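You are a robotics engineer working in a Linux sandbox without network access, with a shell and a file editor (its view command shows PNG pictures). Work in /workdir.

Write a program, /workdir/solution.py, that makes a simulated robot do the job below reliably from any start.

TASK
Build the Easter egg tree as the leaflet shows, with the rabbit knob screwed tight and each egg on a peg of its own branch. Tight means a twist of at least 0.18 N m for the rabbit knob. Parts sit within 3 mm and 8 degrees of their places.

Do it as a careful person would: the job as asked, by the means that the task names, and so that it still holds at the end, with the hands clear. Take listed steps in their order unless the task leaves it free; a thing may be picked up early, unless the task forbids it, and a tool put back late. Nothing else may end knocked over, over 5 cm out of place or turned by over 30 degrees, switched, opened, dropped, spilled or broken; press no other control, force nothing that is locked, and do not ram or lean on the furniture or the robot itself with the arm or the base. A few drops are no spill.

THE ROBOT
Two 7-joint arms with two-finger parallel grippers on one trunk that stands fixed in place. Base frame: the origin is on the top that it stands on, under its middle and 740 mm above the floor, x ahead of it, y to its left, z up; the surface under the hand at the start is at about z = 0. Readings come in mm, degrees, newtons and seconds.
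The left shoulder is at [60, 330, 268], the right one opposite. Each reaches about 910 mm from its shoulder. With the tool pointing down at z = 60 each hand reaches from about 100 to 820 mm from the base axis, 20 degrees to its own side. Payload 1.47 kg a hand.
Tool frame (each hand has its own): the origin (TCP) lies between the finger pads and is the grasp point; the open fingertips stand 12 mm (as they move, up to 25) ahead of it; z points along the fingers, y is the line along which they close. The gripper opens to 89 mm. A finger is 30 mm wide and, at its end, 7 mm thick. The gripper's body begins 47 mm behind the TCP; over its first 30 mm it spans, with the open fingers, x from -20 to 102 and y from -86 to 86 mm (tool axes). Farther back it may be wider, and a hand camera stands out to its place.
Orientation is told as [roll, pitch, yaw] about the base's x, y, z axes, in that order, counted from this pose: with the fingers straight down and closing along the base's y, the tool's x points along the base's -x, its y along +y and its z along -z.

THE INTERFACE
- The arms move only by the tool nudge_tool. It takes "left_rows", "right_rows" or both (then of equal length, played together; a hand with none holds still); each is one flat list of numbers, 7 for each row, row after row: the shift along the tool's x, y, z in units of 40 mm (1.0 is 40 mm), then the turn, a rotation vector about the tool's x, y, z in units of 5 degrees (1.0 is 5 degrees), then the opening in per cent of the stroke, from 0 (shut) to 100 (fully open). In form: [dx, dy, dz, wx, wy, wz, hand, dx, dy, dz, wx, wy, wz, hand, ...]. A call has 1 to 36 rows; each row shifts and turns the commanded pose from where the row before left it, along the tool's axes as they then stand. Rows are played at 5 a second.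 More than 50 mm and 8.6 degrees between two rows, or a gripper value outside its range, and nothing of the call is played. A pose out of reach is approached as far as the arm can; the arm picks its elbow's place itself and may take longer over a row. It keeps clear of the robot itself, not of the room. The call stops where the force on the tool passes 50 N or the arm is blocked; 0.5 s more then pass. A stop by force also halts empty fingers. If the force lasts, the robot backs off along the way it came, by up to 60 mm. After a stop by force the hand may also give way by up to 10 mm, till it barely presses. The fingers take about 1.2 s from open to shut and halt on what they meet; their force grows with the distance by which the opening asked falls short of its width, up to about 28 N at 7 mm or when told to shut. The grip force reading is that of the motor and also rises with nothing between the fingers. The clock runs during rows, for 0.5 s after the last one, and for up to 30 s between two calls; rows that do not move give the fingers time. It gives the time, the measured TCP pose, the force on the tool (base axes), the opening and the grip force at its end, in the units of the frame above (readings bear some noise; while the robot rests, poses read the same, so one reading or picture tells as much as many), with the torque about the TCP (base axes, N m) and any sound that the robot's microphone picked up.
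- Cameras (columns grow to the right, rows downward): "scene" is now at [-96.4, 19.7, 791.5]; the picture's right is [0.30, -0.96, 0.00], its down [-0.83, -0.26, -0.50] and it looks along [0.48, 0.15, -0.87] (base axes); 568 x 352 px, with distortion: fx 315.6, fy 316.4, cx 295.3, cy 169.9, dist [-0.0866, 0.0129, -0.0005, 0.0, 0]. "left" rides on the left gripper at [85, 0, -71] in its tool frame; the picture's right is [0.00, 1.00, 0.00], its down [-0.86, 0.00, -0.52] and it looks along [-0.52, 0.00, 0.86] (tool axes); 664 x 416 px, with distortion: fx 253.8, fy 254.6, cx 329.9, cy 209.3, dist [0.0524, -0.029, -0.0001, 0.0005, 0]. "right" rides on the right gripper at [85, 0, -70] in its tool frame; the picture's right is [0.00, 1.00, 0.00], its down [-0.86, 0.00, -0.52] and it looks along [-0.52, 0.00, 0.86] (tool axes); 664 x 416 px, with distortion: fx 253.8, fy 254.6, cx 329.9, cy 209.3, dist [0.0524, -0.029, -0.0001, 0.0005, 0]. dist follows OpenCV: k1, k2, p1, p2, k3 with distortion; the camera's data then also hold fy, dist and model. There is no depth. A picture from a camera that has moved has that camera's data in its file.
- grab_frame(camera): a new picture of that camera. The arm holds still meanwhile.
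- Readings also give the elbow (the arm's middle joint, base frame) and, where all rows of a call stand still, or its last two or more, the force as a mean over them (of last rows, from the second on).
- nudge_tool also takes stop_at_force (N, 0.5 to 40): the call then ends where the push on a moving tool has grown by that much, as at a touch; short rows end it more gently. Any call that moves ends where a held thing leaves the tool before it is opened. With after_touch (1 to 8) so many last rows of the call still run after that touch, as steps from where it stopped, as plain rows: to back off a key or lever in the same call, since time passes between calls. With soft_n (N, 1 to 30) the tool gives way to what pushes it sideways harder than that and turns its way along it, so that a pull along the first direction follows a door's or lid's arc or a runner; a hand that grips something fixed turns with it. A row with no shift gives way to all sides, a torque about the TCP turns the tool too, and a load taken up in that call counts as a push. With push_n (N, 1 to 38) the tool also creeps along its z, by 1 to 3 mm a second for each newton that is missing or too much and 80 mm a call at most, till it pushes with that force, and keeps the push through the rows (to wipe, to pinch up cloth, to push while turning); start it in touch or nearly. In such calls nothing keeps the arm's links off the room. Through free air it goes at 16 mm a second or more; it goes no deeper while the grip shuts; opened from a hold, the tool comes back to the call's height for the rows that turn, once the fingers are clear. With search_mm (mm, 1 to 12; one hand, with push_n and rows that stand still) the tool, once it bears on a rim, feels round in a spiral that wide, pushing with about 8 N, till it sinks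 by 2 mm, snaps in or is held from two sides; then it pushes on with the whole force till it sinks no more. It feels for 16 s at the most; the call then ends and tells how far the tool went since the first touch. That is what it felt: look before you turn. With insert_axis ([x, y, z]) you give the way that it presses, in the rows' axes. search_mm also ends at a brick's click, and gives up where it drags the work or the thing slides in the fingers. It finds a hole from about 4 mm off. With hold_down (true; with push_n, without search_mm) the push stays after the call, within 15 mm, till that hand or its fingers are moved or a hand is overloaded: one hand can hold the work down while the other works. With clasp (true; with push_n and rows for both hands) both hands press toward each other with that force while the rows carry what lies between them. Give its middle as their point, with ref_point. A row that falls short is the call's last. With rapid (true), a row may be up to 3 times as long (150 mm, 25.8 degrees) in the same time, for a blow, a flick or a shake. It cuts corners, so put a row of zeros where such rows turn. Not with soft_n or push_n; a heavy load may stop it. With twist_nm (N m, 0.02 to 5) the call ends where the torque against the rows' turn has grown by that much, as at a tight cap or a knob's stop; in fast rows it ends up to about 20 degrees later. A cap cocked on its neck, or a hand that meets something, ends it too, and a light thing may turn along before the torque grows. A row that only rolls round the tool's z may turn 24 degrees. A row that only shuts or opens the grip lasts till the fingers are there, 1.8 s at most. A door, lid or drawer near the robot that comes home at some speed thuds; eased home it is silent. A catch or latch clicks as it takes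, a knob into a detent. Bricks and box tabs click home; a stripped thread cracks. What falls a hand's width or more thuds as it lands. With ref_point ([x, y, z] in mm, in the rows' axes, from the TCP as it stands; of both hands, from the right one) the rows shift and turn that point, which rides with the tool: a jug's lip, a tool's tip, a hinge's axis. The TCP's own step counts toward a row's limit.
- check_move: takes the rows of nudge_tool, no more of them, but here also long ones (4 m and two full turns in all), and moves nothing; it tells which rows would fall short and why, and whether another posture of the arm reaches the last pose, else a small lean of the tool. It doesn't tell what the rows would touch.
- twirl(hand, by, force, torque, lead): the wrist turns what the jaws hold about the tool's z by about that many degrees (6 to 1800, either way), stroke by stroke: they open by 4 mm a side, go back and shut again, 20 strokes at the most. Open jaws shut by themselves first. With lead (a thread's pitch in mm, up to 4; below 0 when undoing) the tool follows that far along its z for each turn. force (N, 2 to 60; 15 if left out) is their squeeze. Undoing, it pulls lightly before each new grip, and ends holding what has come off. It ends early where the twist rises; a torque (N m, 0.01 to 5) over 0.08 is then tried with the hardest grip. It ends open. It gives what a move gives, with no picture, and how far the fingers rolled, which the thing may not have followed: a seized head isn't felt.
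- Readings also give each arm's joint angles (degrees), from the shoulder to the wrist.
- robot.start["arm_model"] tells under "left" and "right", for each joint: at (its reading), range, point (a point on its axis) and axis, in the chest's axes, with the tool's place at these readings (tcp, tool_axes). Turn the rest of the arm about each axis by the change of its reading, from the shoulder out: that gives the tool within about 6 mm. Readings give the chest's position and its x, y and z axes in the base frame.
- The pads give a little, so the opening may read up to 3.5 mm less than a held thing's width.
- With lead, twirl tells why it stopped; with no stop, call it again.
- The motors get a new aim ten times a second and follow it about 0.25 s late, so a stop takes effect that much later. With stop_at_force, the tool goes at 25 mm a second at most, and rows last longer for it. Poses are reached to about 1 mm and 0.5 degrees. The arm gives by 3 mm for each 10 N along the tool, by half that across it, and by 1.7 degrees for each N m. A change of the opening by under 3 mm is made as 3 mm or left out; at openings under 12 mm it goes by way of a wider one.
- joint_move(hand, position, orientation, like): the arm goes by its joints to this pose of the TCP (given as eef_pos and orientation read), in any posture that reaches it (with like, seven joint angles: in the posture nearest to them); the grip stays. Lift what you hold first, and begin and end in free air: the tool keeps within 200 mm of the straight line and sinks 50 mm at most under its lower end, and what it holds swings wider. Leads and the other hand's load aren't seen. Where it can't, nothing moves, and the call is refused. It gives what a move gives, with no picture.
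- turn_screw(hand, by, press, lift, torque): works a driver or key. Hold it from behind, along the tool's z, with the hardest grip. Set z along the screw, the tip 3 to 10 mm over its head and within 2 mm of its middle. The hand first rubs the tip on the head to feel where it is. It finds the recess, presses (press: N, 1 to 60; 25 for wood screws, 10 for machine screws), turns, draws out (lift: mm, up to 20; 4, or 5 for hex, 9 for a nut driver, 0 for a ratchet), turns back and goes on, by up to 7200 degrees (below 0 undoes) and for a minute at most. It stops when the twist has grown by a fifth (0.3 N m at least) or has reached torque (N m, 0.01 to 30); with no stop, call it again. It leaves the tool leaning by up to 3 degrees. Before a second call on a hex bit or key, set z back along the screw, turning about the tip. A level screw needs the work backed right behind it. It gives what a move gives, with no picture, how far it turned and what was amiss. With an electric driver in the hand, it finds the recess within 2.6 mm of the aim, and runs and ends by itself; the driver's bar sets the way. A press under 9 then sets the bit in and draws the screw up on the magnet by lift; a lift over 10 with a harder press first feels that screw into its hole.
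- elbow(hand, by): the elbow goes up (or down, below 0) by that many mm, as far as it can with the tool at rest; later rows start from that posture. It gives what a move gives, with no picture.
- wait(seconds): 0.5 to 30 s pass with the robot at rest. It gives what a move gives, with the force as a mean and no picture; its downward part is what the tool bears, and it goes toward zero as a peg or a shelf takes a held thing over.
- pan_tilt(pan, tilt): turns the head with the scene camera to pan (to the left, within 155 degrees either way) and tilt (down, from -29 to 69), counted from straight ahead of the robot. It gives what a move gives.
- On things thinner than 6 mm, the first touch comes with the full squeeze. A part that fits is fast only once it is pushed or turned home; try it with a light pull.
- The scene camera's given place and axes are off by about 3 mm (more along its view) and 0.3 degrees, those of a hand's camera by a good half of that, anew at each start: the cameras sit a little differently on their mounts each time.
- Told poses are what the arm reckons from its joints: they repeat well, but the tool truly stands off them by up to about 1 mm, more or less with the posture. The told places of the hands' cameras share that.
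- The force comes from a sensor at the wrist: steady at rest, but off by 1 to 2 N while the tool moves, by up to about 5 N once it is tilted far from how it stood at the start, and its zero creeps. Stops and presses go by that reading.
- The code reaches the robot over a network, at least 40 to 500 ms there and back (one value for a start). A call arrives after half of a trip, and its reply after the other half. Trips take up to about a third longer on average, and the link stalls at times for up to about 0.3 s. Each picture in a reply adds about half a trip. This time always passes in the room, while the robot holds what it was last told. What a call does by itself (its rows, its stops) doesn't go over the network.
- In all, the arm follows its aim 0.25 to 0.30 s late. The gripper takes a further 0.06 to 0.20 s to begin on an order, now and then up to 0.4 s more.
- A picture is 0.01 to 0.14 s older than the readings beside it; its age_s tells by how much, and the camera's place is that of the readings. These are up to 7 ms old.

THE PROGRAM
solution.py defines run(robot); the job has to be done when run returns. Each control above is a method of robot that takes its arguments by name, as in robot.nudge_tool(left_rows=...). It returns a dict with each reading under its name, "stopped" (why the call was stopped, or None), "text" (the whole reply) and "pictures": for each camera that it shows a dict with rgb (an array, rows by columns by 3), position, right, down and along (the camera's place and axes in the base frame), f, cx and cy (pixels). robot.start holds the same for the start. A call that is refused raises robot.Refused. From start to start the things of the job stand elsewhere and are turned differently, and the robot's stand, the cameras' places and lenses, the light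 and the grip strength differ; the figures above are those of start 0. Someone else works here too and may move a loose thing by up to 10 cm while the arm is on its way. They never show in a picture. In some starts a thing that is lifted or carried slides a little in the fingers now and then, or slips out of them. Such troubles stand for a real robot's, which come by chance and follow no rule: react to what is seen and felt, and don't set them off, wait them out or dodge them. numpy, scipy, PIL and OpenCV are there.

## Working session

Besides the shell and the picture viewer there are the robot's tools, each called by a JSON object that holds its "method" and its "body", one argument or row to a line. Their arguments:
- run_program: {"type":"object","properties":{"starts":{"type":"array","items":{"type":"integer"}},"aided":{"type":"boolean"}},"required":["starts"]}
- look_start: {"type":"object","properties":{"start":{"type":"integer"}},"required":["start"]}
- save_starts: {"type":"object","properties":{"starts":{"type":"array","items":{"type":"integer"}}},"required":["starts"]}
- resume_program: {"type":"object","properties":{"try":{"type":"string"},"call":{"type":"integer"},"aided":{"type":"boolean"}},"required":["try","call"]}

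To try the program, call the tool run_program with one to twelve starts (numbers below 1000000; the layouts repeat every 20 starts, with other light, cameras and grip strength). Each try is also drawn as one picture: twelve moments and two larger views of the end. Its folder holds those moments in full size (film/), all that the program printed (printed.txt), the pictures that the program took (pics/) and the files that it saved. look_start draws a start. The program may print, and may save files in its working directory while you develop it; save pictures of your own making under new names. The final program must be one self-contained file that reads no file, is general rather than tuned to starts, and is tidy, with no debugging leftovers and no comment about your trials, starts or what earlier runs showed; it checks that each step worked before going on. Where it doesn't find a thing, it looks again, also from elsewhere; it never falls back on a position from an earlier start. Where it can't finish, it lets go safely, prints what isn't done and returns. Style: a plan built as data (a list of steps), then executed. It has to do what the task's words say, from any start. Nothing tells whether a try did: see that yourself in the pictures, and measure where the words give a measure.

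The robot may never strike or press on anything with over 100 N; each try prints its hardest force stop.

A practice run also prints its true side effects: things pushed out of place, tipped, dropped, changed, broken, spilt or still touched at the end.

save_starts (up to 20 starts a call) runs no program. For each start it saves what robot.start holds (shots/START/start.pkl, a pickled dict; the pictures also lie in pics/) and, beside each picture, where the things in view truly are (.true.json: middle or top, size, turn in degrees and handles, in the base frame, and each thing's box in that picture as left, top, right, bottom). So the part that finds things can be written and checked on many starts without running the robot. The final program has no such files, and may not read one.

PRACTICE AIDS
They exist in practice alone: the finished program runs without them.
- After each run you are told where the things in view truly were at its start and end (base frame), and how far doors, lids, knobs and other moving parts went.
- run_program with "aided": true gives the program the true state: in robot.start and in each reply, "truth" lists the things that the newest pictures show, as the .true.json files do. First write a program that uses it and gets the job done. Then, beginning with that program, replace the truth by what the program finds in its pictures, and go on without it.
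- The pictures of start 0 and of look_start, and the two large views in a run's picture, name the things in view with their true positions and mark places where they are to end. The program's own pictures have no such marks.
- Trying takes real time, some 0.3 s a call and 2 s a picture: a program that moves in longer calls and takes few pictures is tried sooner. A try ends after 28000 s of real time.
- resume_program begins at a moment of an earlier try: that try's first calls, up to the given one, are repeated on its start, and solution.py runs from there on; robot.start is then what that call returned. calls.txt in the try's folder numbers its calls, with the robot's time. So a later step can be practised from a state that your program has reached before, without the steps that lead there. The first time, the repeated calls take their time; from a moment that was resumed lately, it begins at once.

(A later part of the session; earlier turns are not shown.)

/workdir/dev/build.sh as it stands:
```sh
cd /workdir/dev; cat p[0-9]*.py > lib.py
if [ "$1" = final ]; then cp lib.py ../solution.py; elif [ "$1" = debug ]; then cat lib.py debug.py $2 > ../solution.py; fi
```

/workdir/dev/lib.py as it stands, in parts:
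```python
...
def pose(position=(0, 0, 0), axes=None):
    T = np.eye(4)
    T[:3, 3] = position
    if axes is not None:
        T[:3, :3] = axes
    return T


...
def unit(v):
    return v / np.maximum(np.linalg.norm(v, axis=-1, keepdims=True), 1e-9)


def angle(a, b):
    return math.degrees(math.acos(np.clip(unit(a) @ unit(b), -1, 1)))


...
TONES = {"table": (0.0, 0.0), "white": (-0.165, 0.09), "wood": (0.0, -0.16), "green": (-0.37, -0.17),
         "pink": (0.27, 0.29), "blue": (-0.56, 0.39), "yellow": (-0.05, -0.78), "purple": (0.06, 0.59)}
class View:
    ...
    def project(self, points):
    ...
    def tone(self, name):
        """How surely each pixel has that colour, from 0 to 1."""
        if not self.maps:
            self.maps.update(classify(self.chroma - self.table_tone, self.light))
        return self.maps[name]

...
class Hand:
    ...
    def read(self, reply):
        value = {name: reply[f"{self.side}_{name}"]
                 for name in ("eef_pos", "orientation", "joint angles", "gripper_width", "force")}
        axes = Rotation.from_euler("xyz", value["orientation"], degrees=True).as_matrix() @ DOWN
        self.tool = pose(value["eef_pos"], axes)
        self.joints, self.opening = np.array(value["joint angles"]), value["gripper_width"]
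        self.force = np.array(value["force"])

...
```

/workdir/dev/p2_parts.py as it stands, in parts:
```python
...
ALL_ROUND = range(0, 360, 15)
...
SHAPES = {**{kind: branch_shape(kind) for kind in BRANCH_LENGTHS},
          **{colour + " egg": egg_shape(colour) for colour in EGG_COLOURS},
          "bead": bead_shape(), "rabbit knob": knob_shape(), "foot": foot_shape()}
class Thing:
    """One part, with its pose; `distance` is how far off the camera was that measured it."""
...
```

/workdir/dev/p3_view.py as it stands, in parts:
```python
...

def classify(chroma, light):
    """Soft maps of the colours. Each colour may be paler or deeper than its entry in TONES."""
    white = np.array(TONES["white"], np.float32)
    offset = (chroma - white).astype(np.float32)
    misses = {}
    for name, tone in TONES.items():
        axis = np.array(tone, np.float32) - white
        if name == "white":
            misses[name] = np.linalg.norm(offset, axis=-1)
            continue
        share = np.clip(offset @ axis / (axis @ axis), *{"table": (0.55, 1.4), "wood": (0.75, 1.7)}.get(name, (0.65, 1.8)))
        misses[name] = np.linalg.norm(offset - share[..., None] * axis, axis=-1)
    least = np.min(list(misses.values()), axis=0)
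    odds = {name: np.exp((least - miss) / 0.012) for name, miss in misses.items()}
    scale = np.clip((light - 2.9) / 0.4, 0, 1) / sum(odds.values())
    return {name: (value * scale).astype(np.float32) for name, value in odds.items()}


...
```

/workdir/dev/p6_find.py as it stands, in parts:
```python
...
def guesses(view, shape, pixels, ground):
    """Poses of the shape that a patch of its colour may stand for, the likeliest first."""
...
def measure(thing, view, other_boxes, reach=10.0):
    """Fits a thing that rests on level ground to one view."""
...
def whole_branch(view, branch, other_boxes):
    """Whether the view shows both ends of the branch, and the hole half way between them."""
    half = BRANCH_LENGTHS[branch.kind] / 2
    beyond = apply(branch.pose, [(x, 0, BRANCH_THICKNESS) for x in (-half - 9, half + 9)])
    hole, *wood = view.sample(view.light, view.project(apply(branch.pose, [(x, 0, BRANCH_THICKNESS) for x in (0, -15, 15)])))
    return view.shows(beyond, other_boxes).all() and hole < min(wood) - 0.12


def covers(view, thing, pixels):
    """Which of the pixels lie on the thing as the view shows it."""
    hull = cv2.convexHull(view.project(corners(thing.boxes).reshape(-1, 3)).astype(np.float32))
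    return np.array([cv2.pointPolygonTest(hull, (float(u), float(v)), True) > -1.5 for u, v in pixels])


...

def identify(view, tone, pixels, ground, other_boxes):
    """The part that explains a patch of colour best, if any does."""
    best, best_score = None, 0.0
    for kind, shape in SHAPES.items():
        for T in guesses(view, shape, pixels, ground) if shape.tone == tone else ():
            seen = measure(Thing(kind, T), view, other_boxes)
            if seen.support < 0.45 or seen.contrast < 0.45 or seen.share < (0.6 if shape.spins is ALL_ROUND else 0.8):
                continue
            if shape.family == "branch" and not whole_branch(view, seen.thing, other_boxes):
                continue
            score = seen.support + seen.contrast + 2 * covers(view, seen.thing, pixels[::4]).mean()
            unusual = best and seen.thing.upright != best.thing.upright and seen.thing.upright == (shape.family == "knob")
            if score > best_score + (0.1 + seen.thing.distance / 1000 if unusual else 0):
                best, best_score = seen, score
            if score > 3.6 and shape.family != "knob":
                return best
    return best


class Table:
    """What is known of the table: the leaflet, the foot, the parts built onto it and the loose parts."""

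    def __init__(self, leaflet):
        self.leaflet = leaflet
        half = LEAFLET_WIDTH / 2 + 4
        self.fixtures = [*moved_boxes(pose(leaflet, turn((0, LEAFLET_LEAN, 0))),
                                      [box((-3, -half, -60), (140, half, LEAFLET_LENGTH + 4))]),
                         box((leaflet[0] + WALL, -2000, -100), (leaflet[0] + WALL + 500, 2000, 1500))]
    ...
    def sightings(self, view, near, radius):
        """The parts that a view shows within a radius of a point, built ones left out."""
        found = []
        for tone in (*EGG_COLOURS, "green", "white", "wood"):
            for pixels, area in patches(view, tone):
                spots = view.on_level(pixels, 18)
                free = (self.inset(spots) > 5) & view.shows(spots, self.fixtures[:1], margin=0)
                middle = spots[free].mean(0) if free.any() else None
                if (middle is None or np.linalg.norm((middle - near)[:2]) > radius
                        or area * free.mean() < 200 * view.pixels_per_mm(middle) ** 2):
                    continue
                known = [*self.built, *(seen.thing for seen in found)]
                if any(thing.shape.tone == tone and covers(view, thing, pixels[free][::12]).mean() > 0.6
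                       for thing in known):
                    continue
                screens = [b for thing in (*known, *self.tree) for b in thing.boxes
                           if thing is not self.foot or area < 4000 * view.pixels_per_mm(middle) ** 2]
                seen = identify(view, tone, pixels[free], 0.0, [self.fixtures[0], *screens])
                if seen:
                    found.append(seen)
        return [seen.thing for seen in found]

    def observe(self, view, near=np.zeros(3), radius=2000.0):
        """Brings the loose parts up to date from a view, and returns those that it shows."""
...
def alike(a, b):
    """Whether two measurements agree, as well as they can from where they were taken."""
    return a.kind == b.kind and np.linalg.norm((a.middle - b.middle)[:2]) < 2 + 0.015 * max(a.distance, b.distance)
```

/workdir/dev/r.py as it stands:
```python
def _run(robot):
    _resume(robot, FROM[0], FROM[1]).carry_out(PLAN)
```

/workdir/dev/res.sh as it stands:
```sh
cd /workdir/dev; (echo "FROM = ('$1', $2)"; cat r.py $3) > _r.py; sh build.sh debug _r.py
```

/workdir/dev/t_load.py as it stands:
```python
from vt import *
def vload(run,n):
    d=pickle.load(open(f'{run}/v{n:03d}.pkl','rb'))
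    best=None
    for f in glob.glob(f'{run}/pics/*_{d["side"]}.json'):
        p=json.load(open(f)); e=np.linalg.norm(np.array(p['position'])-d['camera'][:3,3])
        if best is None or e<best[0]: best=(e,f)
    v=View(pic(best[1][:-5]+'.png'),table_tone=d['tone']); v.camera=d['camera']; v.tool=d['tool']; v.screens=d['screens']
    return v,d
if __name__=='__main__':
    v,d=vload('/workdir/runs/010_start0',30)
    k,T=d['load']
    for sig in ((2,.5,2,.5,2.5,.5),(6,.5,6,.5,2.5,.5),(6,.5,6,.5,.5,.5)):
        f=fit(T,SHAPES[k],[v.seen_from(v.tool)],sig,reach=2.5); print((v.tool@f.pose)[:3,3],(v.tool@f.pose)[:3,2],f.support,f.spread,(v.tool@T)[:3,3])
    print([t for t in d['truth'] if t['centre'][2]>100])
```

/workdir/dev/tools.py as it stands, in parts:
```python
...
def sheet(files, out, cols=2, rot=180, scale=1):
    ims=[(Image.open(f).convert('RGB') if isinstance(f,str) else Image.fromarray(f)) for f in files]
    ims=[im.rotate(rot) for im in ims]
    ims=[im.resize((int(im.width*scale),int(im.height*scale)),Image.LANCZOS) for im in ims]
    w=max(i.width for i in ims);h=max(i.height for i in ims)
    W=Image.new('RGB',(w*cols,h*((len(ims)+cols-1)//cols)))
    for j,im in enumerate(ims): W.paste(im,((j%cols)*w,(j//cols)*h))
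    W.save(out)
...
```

View /workdir/pics/z.png

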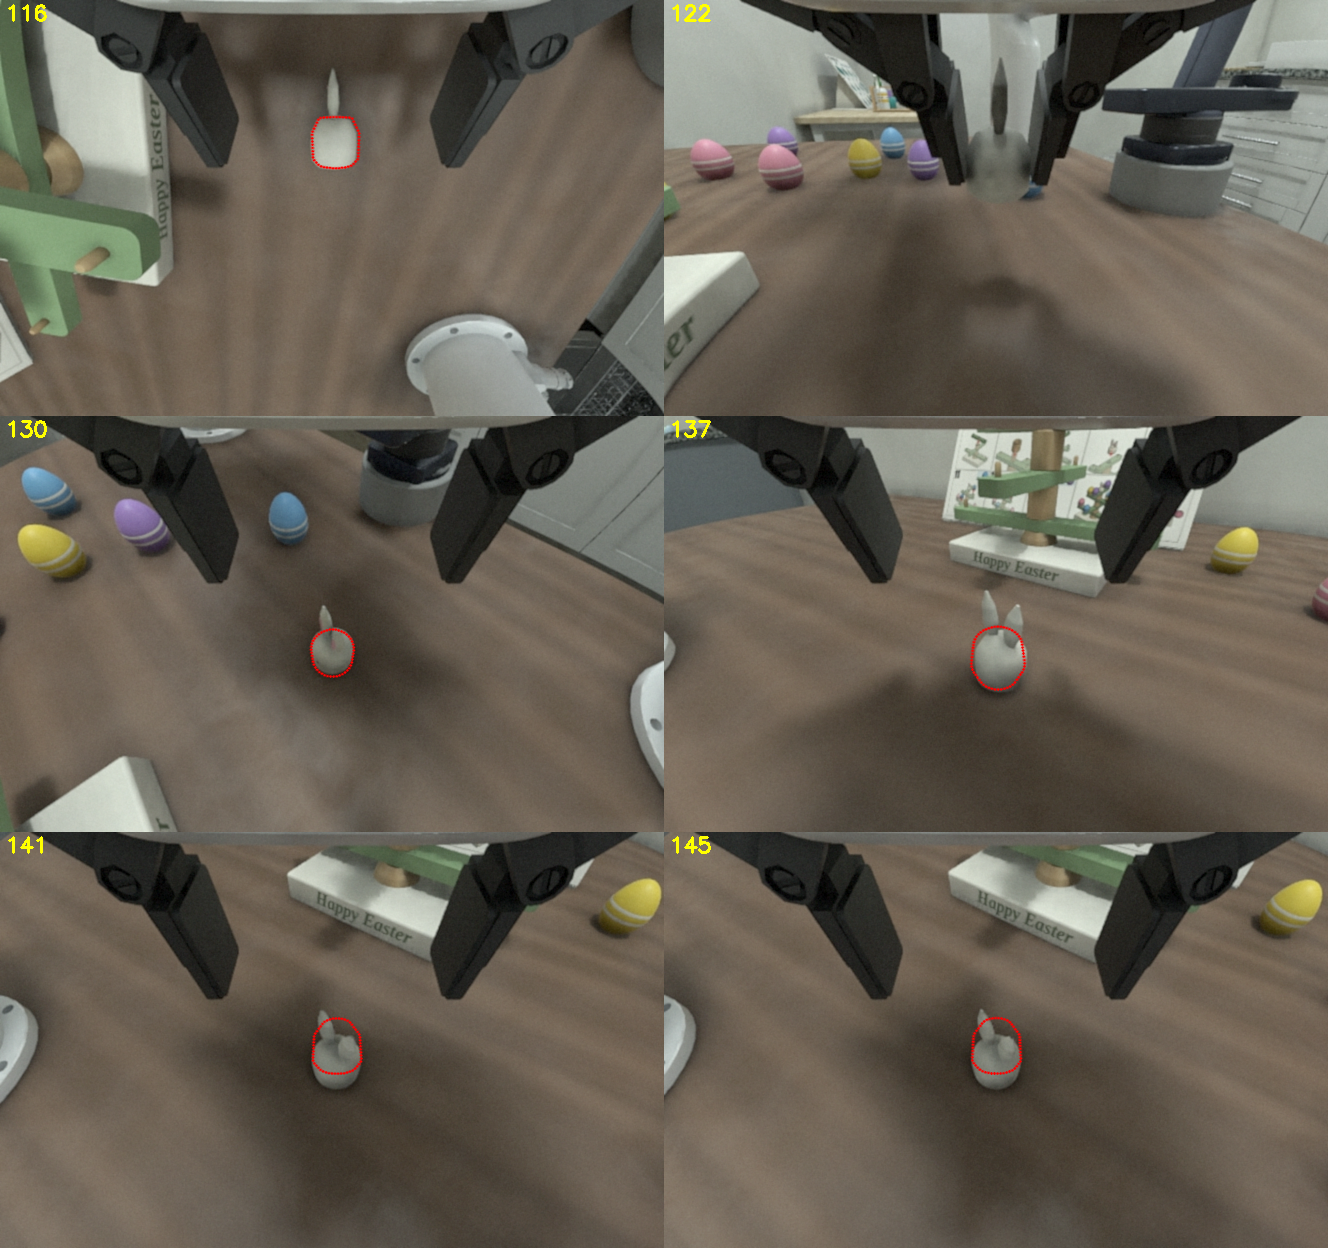

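```bash
cd /workdir/dev; cat > t_k.py <<'EOF'
from t_load import *
run='/workdir/runs/013_start0'; ims=[]
for n,c in ((116,(335,125)),(122,(335,130)),(130,(333,225)),(137,(335,228)),(141,(337,220)),(149,None)):
    v,d=vload(run,n)
    if c is None: c=v.size-1-v.project(np.array([205,90,22.]))
    u,w=(v.size-1-np.array(c)).astype(int); R=80 if n==122 else 60
    sl=np.s_[w-R:w+R,u-R:u+R]
    a=(255*(v.rgb[sl]/255)**.7).astype(np.uint8); m=np.dstack([v.tone('wood')[sl],v.tone('white')[sl],v.tone('table')[sl]])
    ax=-np.array(TONES['white']); sh=((v.chroma-v.table_tone-TONES['white'])@ax/(ax@ax))[sl]
    ims+=[cv2.resize(a,(420,420),interpolation=cv2.INTER_CUBIC),cv2.resize((255*m).astype(np.uint8),(420,420),interpolation=0),cv2.resize(cv2.applyColorMap(np.clip(sh*160+32,0,255).astype(np.uint8),cv2.COLORMAP_JET)[...,::-1],(420,420),interpolation=0)]
sheet(ims[:9],'/workdir/pics/z.png',3,180);sheet(ims[9:],'/workdir/pics/z2.png',3,180)
EOF
python3 t_k.py
```

```text
(no output)
```

View /workdir/pics/z.png

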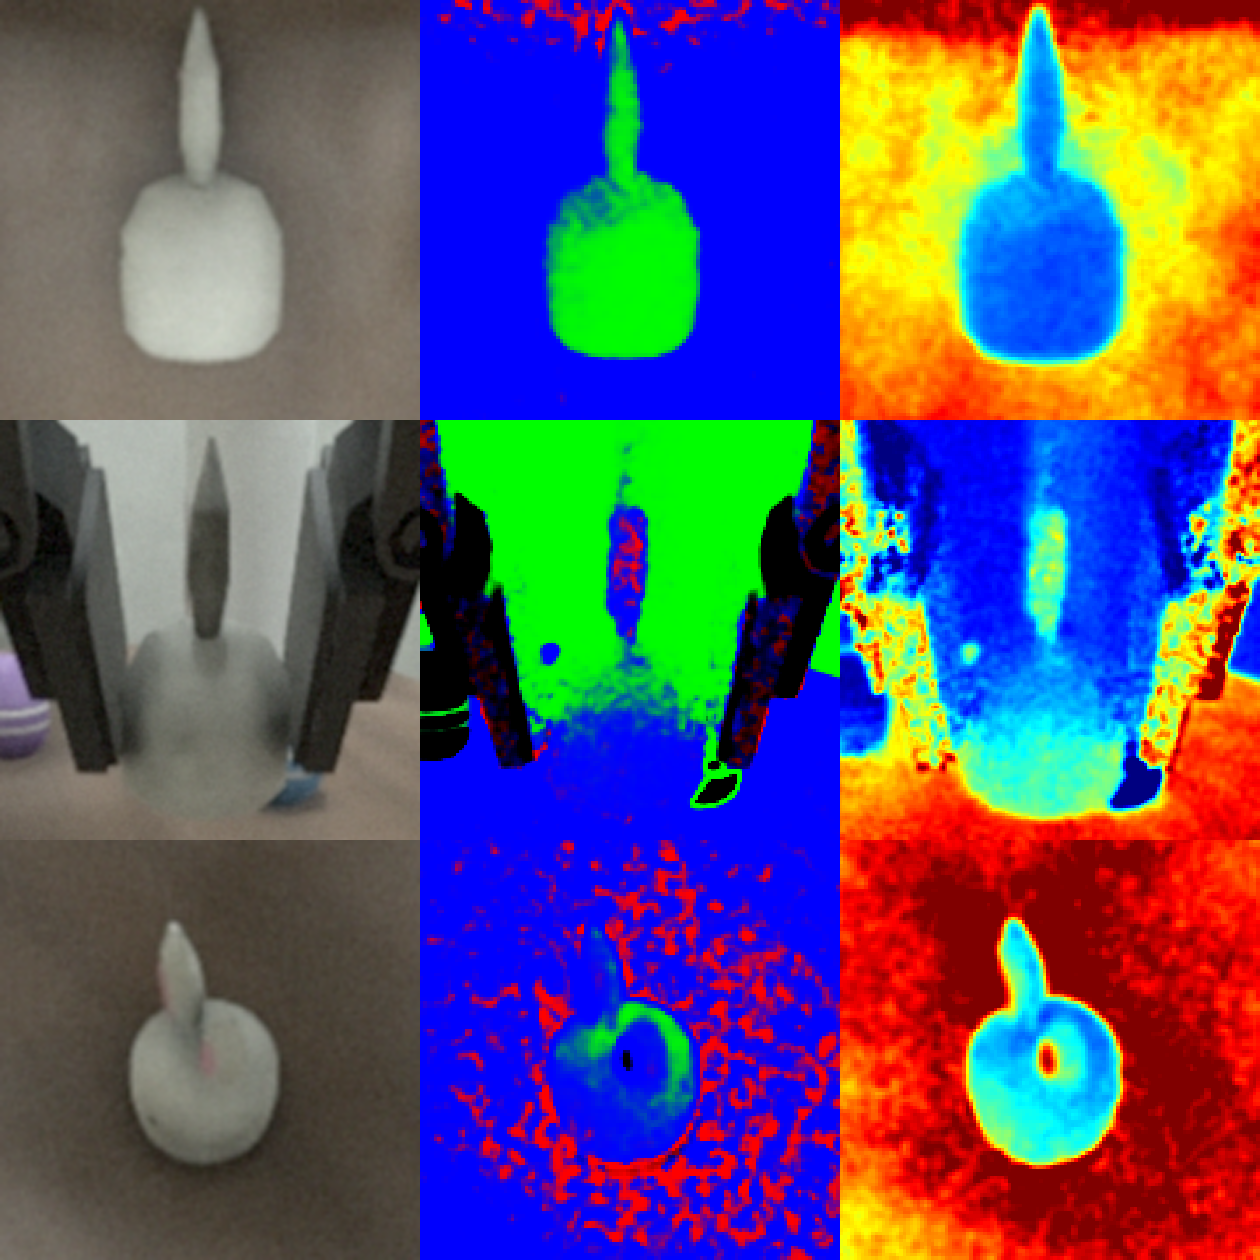

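View /workdir/pics/z2.png

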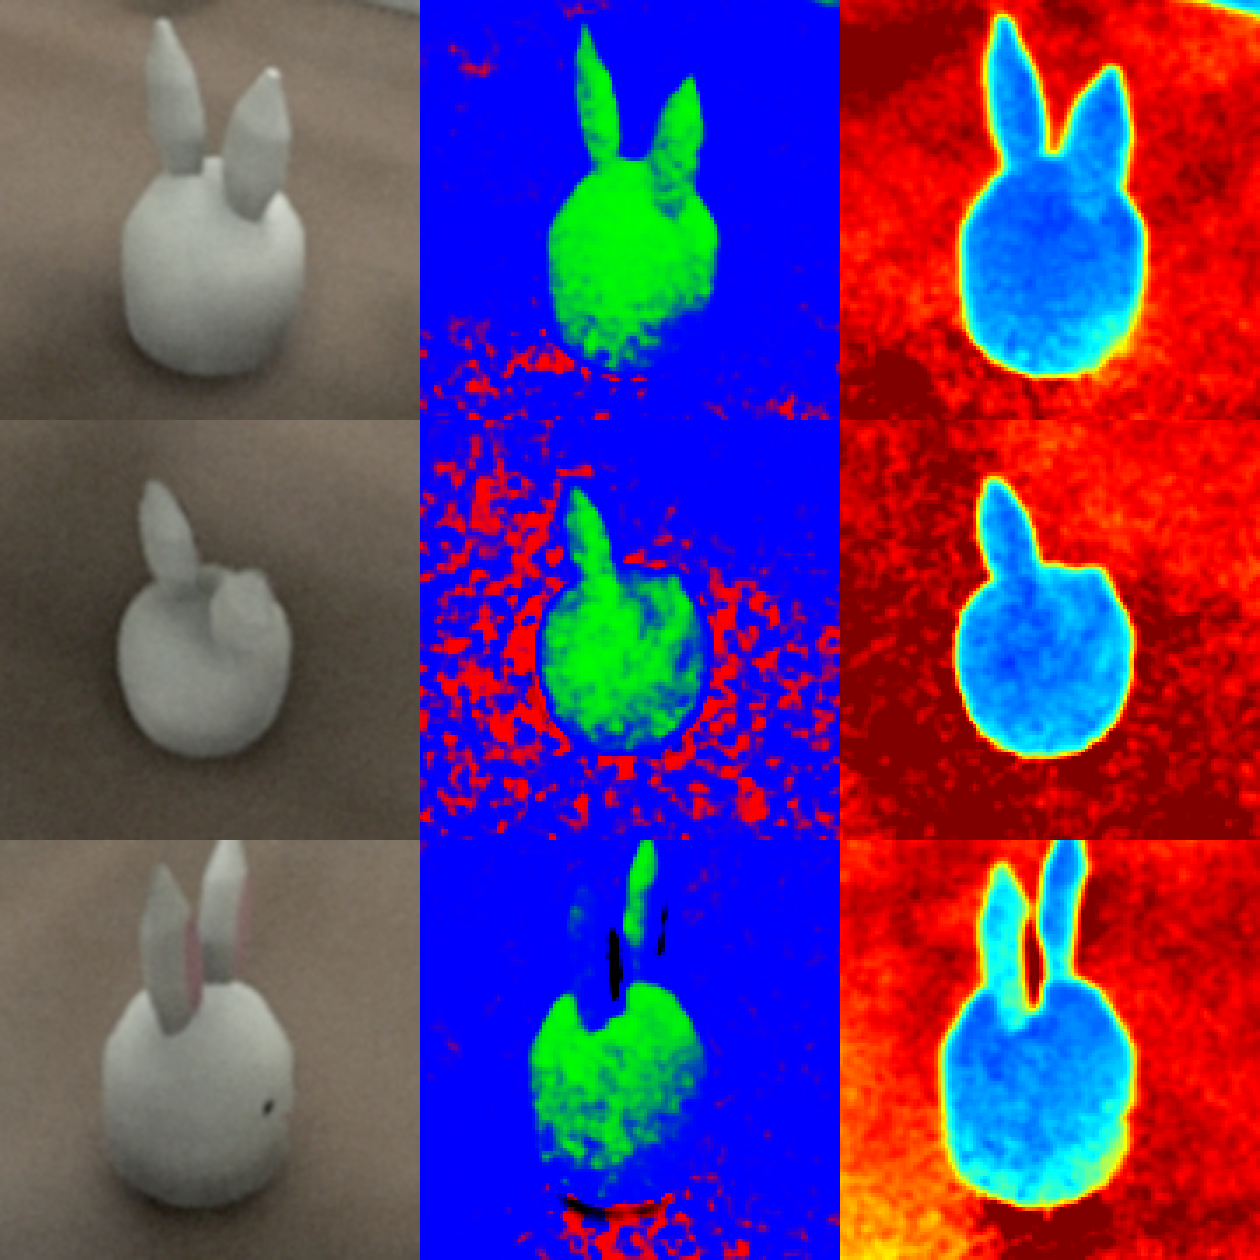

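```bash
cd /workdir/dev; cat t_det.py t_det2.py; (time python3 t_det2.py) 2>&1 | tail -40 | cut -c1-200
```

```text
from vt import *
def arm_screens(st):
    chest=pose(st['chest position'],np.array(st['chest axes']).T);out=[0]
    for s in ('left','right'):
        c=Chain(st['arm_model'][s],chest)
        B=np.r_[c.balls(np.array([st[s+'_joint angles']]))[0],c.base_balls(110)[24::3],c.base_balls(110)[-1:]]
        out.append((s,[box(b[:3]-b[3]*.9,b[:3]+b[3]*.9) for b in B],moved_boxes(toolpose(st,s),finger_boxes(88.8,2)+BODY_BOXES),moved_boxes(toolpose(st,s),CAMERA_BOXES)))
    return out
def views_of(st):
    A=arm_screens(st);V={}
    for s in ('scene','left','right'):
        v=View(st['pictures'][s])
        if s!='scene': v.camera=v.told@calibrate(v,toolpose(st,s),88.8)[0]
        v.screens=MAST_BOXES+[b for n,l,h,c in A[1:] for b in l+h+(c if n!=s else [])]
        v.table_tone=table_tone(v);V[s]=v
    return V
if __name__=='__main__':
  ims=[];strips=[]
  for i in range(20):
    st=pickle.load(open(f'../shots/{i}/start.pkl','rb'));V=views_of(st)
    t=time.time();L=find_leaflet(V.values());print(i,'leaflet',L,round(time.time()-t,2),[v.table_tone for v in V.values()])
    F=pose(L,turn((0,30,0)))
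    v=min((V['left'],V['right']),key=lambda v:(not v.shows(apply(F,[(0,-170,50)]))[0],np.linalg.norm(v.eye-apply(F,(0,-170,50)))))
    ys,zs=np.meshgrid(np.arange(-40,-225,-.5),np.arange(110,-10,-.5));strips.append(v.sample(v.rgb,v.project(apply(F,np.stack([0*ys,ys,zs],-1))),cv2.INTER_CUBIC).clip(0,255).astype(np.uint8))
  sheet(strips,'../pics/a.png',5,rot=0)
from t_det import *
NAME={'egg tree foot':'foot','wooden bead':'bead'}
def kind_of(n): return NAME.get(n,n.replace(' peg','').replace('wooden ',''))
def truth_of(i):
    out=[]
    for s in ('scene','left','right'):
        for t in json.load(open(f'../shots/{i}/pics/000_{s}.true.json'))['things']:
            if not any(t['name']==o['name'] and t['centre']==o['centre'] for o in out): out.append(t)
    return out
def compare(things,truth):
    msg=[];errs=[];left=list(things)
    for t in truth:
        k=kind_of(t['name']);c=[x for x in left if x.kind==k and np.linalg.norm(x.middle[:2]-t['centre'][:2])<25]
        if not c: msg.append(f"MISS {k} {t['centre']}");continue
        x=c[0];left.remove(x);e=np.linalg.norm(x.middle[:2]-t['centre'][:2]);errs.append(e)
        if x.upright==(k=='rabbit knob'): msg.append(f'ATT {k} d={x.distance:.0f}')
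        if x.shape.spins is not ALL_ROUND and abs((heading(x.pose[:3,0])-t['yaw']+90)%180-90)>3: msg.append(f'YAW {k}')
    return msg+[f'EXTRA {x.kind} {x.middle.round()} up={x.upright} d={x.distance:.0f}' for x in left],np.round(sorted(errs)[-3:],1)
if __name__=='__main__':
  for i in map(int,sys.argv[1:] or range(20)):
    st=pickle.load(open(f'../shots/{i}/start.pkl','rb'));V=views_of(st)
    tb=Table(find_leaflet(V.values()));t=time.time()
    for v in V.values(): tb.observe(v)
    print(i,len(tb.things()),round(time.time()-t,1),*compare(tb.things(),truth_of(i)))
0 15 1.8 ['MISS blue egg [137.0, -42.0, 25.0]', 'MISS short branch [284.0, 345.0, 13.0]', 'EXTRA rabbit knob [225. 110.  16.] up=False d=410'] [1.7 1.8 3.7]
1 14 1.1 ['MISS long branch [252.0, 326.0, 13.0]', 'MISS bead [226.0, -419.0, 17.0]', 'MISS blue egg [237.0, -578.0, 25.0]', 'EXTRA rabbit knob [ 302. -305.   16.] up=False d=424'] [3.5 4.1 4.9]
2 15 1.3 ['MISS blue egg [181.0, -316.0, 25.0]', 'MISS shortest branch [212.0, 419.0, 13.0]', 'EXTRA rabbit knob [428.  73.  16.] up=False d=388'] [2.7 3.3 6.8]
3 15 1.2 ['MISS longest branch [389.0, 312.0, 13.0]', 'MISS shortest branch [279.0, 387.0, 13.0]', 'EXTRA rabbit knob [ 465. -259.   16.] up=False d=478'] [2.6 2.8 3.8]
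4 15 1.4 ['MISS longest branch [341.0, 311.0, 13.0]', 'MISS shortest branch [363.0, 376.0, 13.0]', 'EXTRA rabbit knob [ 355. -164.   16.] up=False d=350'] [3.3 3.5 3.6]
5 16 1.7 ['MISS long branch [372.0, 437.0, 13.0]', 'EXTRA rabbit knob [ 451. -158.   16.] up=False d=455'] [1.9 2.7 6.3]
6 17 1.6 ['EXTRA rabbit knob [209. -53.  16.] up=False d=880'] [4.8 5.4 6.3]
7 13 1.6 ['MISS longest branch [315.0, 308.0, 13.0]', 'MISS pink egg [233.0, -39.0, 25.0]', 'MISS pink egg [292.0, -78.0, 25.0]', 'MISS purple egg [222.0, -309.0, 25.0]', 'EXTRA rabbit knob [450. -53.
8 15 2.0 ['MISS longest branch [502.0, 405.0, 13.0]', 'MISS long branch [183.0, 480.0, 13.0]', 'MISS blue egg [141.0, 16.0, 25.0]', 'EXTRA bead [501. 443.  16.] up=False d=1432', 'EXTRA rabbit knob [2
9 13 1.6 ['MISS long branch [475.0, 408.0, 13.0]', 'MISS short branch [166.0, 49.0, 13.0]', 'MISS purple egg [159.0, -333.0, 25.0]'] [2.  3.7 4.1]
10 13 1.8 ['MISS pink egg [255.0, -357.0, 25.0]', 'MISS long branch [321.0, 482.0, 13.0]', 'MISS bead [115.0, -14.0, 17.0]', 'MISS blue egg [238.0, -428.0, 25.0]', 'EXTRA rabbit knob [186.  80.  16.] 
11 14 1.6 ['MISS long branch [273.0, 619.0, 13.0]', 'MISS short branch [293.0, 366.0, 13.0]', 'MISS shortest branch [350.0, 480.0, 13.0]', 'EXTRA rabbit knob [ 317. -312.   16.] up=False d=388'] [5.9 
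12 15 1.6 ['MISS long branch [372.0, 333.0, 13.0]'] [2.1 2.1 2.3]
13 14 1.5 ['MISS pink egg [319.0, -456.0, 25.0]', 'MISS long branch [520.0, 483.0, 13.0]'] [ 1.8  3.  15.7]
14 13 1.4 ['MISS longest branch [345.0, 331.0, 13.0]', 'MISS pink egg [225.0, -358.0, 25.0]', 'MISS long branch [179.0, 456.0, 13.0]', 'MISS shortest branch [328.0, 627.0, 13.0]', 'EXTRA rabbit knob [
15 17 2.3 ['MISS long branch [198.0, 512.0, 13.0]', 'EXTRA rabbit knob [491. 166.  16.] up=False d=377', 'EXTRA bead [ 570. -234.   16.] up=False d=494'] [7.  8.  8.3]
16 17 1.7 ['EXTRA rabbit knob [ 658. -434.   16.] up=False d=1693'] [4.2 5.  5.6]
17 14 2.2 ['MISS long branch [274.0, 477.0, 13.0]', 'MISS short branch [193.0, 226.0, 13.0]', 'MISS purple egg [313.0, -383.0, 25.0]', 'EXTRA rabbit knob [235.  26.  16.] up=False d=898'] [2.8 3.8 5.7
18 15 2.1 ['MISS blue egg [217.0, -370.0, 25.0]', 'MISS purple egg [261.0, -543.0, 25.0]', 'EXTRA rabbit knob [ 441. -381.   16.] up=False d=434'] [2.5 3.7 6. ]
19 14 2.4 ['MISS longest branch [414.0, 521.0, 13.0]', 'MISS long branch [388.0, 427.0, 13.0]', 'MISS shortest branch [315.0, 303.0, 13.0]', 'EXTRA rabbit knob [388. -71.  16.] up=False d=495'] [2.9 3

real	0m38.302s
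user	0m38.079s
sys	0m0.437s
```

```bash
cd /workdir/dev; python3 t_det2.py > det_old.txt; python3 - <<'EOF'
s=open('p3_view.py').read()
s=s.replace('''def classify(chroma, light):
    """Soft maps of the colours. Each colour may be paler or deeper than its entry in TONES."""
    white = np.array(TONES["white"], np.float32)
    offset = (chroma - white).astype(np.float32)
''','''def local_cast(chroma, light):
    """How far shade or sheen shifts the table's colour round each pixel."""
    browner = -unit(np.array(TONES["white"]))
    along, across = chroma @ browner, chroma @ (browner[::-1] * (1, -1))
    table = (along > -0.08) & (along < 0.13) & (np.abs(across) < 0.07) & (light > 3.2)
    stack = np.dstack([chroma * table[..., None], table]).astype(np.float32)
    stack = cv2.GaussianBlur(stack, (0, 0), 12) + 0.2 * cv2.blur(stack, (121, 121))
    return stack[..., :2] / (stack[..., 2:] + 0.03)


def classify(chroma, light):
    """Soft maps of the colours. Each colour may be paler or deeper than its entry in TONES."""
    white = np.array(TONES["white"], np.float32)
    offset = (chroma - local_cast(chroma, light) - white).astype(np.float32)
''')
s=s.replace('''        if name == "white":
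            misses[name] = np.linalg.norm(offset, axis=-1)
            continue
''','''        if name == "white":
            misses[name] = np.linalg.norm(offset + 0.1 * white, axis=-1)
            continue
''')
s=s.replace('{"table": (0.55, 1.4), "wood": (0.75, 1.7)}','{"table": (0.8, 1.3), "wood": (0.75, 1.7)}')
open('p3_view.py','w').write(s)
s=open('p6_find.py').read()
a=s.index('def identify('); b=s.index('class Table')
s=s[:a]+'''def identify(view, tone, pixels, ground, other_boxes, expected):
    """The part that explains a patch of colour best, if any does; agreeing with an earlier view counts in favour."""
    trials = [*expected, *(Thing(kind, T) for kind, shape in SHAPES.items() if shape.tone == tone
                           for T in guesses(view, shape, pixels, ground))]
    best, best_score = None, 0.0
    for trial in trials:
        seen, shape = measure(trial, view, other_boxes), trial.shape
        if seen.support < 0.45 or seen.contrast < 0.45 or seen.share < (0.6 if shape.spins is ALL_ROUND else 0.8):
            continue
        if shape.family == "branch" and not whole_branch(view, seen.thing, other_boxes):
            continue
        score = seen.support + seen.contrast + 2 * covers(view, seen.thing, pixels[::4]).mean()
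        if any(alike(old, seen.thing) for old in expected):
            score += 0.3
        if seen.thing.upright == (shape.family == "knob"):
            score -= 0.1 + (0 if shape.family == "knob" else seen.thing.distance / 1000)
        if score > best_score:
            best, best_score = seen, score
        if score > 3.6 and shape.family != "knob":
            break
    return best


'''+s[b:]
s=s.replace('''                seen = identify(view, tone, pixels[free], 0.0, [self.fixtures[0], *screens])
''','''                expected = [thing for thing in self.loose
                            if thing.shape.tone == tone and covers(view, thing, pixels[free][::12]).mean() > 0.4]
                seen = identify(view, tone, pixels[free], 0.0, [self.fixtures[0], *screens], expected)
''')
s=s.replace('''    return a.kind == b.kind and np.linalg.norm((a.middle - b.middle)[:2]) < 2 + 0.015 * max(a.distance, b.distance)''','''    return (a.kind == b.kind and angle(a.pose[:3, 2], b.pose[:3, 2]) < 20
            and np.linalg.norm((a.middle - b.middle)[:2]) < 2 + 0.015 * max(a.distance, b.distance))''')
open('p6_find.py','w').write(s)
EOF
sh build.sh; python3 t_det2.py > det_new.txt; python3 - <<'EOF'
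import re
for a,b in zip(open('det_old.txt'),open('det_new.txt')):
    A,B=[set(re.sub(r'\d+\.',lambda m:str(round(float(m[0])/12)),x) if 'EXTRA' in x else x for x in re.findall(r"'(.*?)'",re.sub(r' d=\d+','',l))) for l in (a,b)]
    print(a.split()[:3],b.split()[1:3],'gone',A-B,'new',B-A,b[b.rindex('['):].strip())
EOF
cat > t_k2.py <<'EOF'
from t_load import *
run='/workdir/runs/013_start0'
for n in (116,130,137,141,145,149,153):
    v,d=vload(run,n)
    for prior in (False,True):
        tb=Table(d['leaflet'])
        for k,T,l in d['things']:
            if k=='foot': tb.foot=Thing(k,T)
            elif not l: tb.built.append(Thing(k,T))
            elif k!='rabbit knob': tb.loose.append(Thing(k,T,500))
        if prior and n>120: tb.loose.append(Thing('rabbit knob',pose((205,90,0)),300))
        s=tb.observe(v,np.array([205,90,0]),220); print(n,prior,[(t.kind,t.middle,t.pose[:3,2]) for t in s if 'knob' in t.kind])
EOF
python3 t_k2.py
```

```text
['0', '15', '1.4'] ['15', '1.9'] gone set() new set() [1.7 1.8 3.7]
['1', '14', '1.1'] ['14', '1.6'] gone {'EXTRA rabbit knob [ 25 -25   1] up=False'} new {'EXTRA rabbit knob [ 25 -26   1] up=False'} [3.5 4.1 4.9]
['2', '15', '1.3'] ['16', '2.1'] gone set() new {'EXTRA bead [ 43 -21   1] up=False'} [2.7 2.7 2.9]
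['3', '15', '1.4'] ['15', '1.8'] gone set() new set() [2.6 2.8 3.9]
['4', '15', '1.6'] ['15', '1.8'] gone set() new set() [2.9 3.4 3.5]
['5', '16', '2.0'] ['15', '1.8'] gone set() new {'MISS longest branch [389.0, 262.0, 13.0]'} [1.9 3.  6.5]
['6', '17', '1.8'] ['17', '2.0'] gone {'EXTRA rabbit knob [17 -4  1] up=False'} new {'EXTRA rabbit knob [18 -4  1] up=False'} [4.8 5.4 6.3]
['7', '13', '2.0'] ['15', '2.2'] gone {'MISS pink egg [292.0, -78.0, 25.0]', 'MISS pink egg [233.0, -39.0, 25.0]'} new set() [6.6 8.4 8.8]
['8', '15', '2.0'] ['14', '1.9'] gone {'EXTRA bead [42 37  1] up=False'} new set() [3.1 5.2 7.8]
['9', '13', '1.7'] ['13', '1.9'] gone set() new set() [2.  3.7 4.1]
['10', '13', '1.9'] ['13', '2.0'] gone set() new set() [3.  3.2 3.2]
['11', '14', '1.6'] ['15', '1.7'] gone set() new {'EXTRA bead [ 44 -16   1] up=False'} [5.9 6.1 6.1]
['12', '15', '1.6'] ['15', '1.6'] gone set() new set() [2.1 2.2 2.9]
['13', '14', '1.4'] ['14', '1.6'] gone set() new set() [ 1.8  2.9 15.9]
['14', '13', '1.3'] ['13', '1.6'] gone set() new set() [ 9.5  9.5 10.3]
['15', '17', '2.2'] ['16', '2.7'] gone {'EXTRA bead [ 48 -20   1] up=False'} new set() [6.9 8.  8.4]
['16', '17', '1.7'] ['17', '1.7'] gone {'EXTRA rabbit knob [ 55 -36   1] up=False'} new {'EXTRA rabbit knob [ 54 -36   1] up=False'} [4.1 5.  5.6]
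['17', '14', '2.2'] ['14', '2.0'] gone set() new set() [2.3 2.8 5.1]
['18', '15', '1.8'] ['15', '2.2'] gone set() new set() [2.5 3.6 6. ]
['19', '14', '2.5'] ['14', '1.7'] gone set() new set() [2.8 3.3 4. ]
116 False [('rabbit knob', array([226.16, 111.04,  16.  ]), array([ 0.14, -0.99,  0.  ]))]
116 True [('rabbit knob', array([226.16, 111.04,  16.  ]), array([ 0.14, -0.99,  0.  ]))]
130 False [('rabbit knob', array([203.74,  88.56,  14.  ]), array([0., 0., 1.]))]
130 True [('rabbit knob', array([203.74,  88.56,  14.  ]), array([0., 0., 1.]))]
137 False [('rabbit knob', array([203.27,  88.89,  16.  ]), array([0.85, 0.52, 0.  ]))]
137 True [('rabbit knob', array([204.31,  89.78,  14.  ]), array([0., 0., 1.]))]
141 False [('rabbit knob', array([204.19,  90.04,  14.  ]), array([0., 0., 1.]))]
141 True [('rabbit knob', array([204.19,  90.04,  14.  ]), array([0., 0., 1.]))]
145 False [('rabbit knob', array([204.18,  89.69,  14.  ]), array([0., 0., 1.]))]
145 True [('rabbit knob', array([204.18,  89.69,  14.  ]), array([0., 0., 1.]))]
149 False []
149 True [('rabbit knob', array([203.51,  89.65,  14.  ]), array([0., 0., 1.]))]
153 False []
153 True [('rabbit knob', array([203.8 ,  89.46,  14.  ]), array([0., 0., 1.]))]
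```

```bash
cd /workdir/dev; sh res.sh 013_start0 111
```

```text
(no output)
```

{"method": "resume_program", "body": {
  "try": "013_start0",
  "call": 111,
  "aided": true
}}

```text
start 0: the program ran to its end; ended at 766 s after 150 calls; force stops 0; side effects: none; picture: runs/014_start0/film.png
truly, at the start (base frame, mm): egg tree foot middle [415.0, 142.0, 105.0], turned -96.0 degrees; longest branch middle [383.0, 414.0, 13.0], turned 7.0 degrees; wooden bead middle [345.0, 2.0, 17.0], turned 91.0 degrees; pink peg egg middle [402.0, -136.0, 25.0], turned -86.0 degrees; pink peg egg middle [503.0, -200.0, 25.0], turned -98.0 degrees; long branch middle [350.0, 651.0, 13.0], turned -160.0 degrees; wooden bead middle [243.0, -37.0, 17.0], turned 82.0 degrees; blue peg egg middle [295.0, -263.0, 25.0], turned 132.0 degrees; blue peg egg middle [137.0, -42.0, 25.0], turned -175.0 degrees; short branch middle [284.0, 345.0, 13.0], turned -4.0 degrees; wooden bead middle [202.0, 217.0, 17.0], turned 77.0 degrees; yellow peg egg middle [319.0, -158.0, 25.0], turned 175.0 degrees; yellow peg egg middle [482.0, -69.0, 25.0], turned 48.0 degrees; shortest branch middle [394.0, 540.0, 13.0], turned 177.0 degrees; purple peg egg middle [246.0, -133.0, 25.0], turned -177.0 degrees; purple peg egg middle [469.0, -305.0, 25.0], turned 152.0 degrees
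truly, at the end (base frame, mm): egg tree foot middle [414.0, 140.0, 105.0], turned -97.0 degrees; longest branch middle [413.0, 141.0, 52.0], turned -97.0 degrees; wooden bead middle [414.0, 140.0, 119.0], turned 84.0 degrees; pink peg egg middle [400.0, 27.0, 79.0], turned -94.0 degrees; pink peg egg middle [426.0, 255.0, 79.0], turned -119.0 degrees; long branch middle [413.0, 140.0, 100.0], turned 173.0 degrees; wooden bead middle [413.0, 140.0, 71.0], turned 122.0 degrees; blue peg egg middle [507.0, 129.0, 127.0], turned -176.0 degrees; blue peg egg middle [320.0, 151.0, 127.0], turned -70.0 degrees; short branch middle [414.0, 140.0, 148.0], turned -97.0 degrees; wooden bead middle [414.0, 140.0, 167.0], turned -18.0 degrees; yellow peg egg middle [443.0, -58.0, 18.0], turned -172.0 degrees; yellow peg egg middle [517.0, 221.0, 25.0], turned 70.0 degrees; shortest branch middle [413.0, 140.0, 196.0], turned 173.0 degrees; purple peg egg middle [363.0, 146.0, 222.0], turned -138.0 degrees; purple peg egg middle [463.0, 134.0, 222.0], turned -170.0 degrees
Done: rabbit knob
Done: pink egg
Done: pink egg
Done: blue egg
Done: blue egg
Done: yellow egg
Done: yellow egg
Done: purple egg
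Done: purple egg
```

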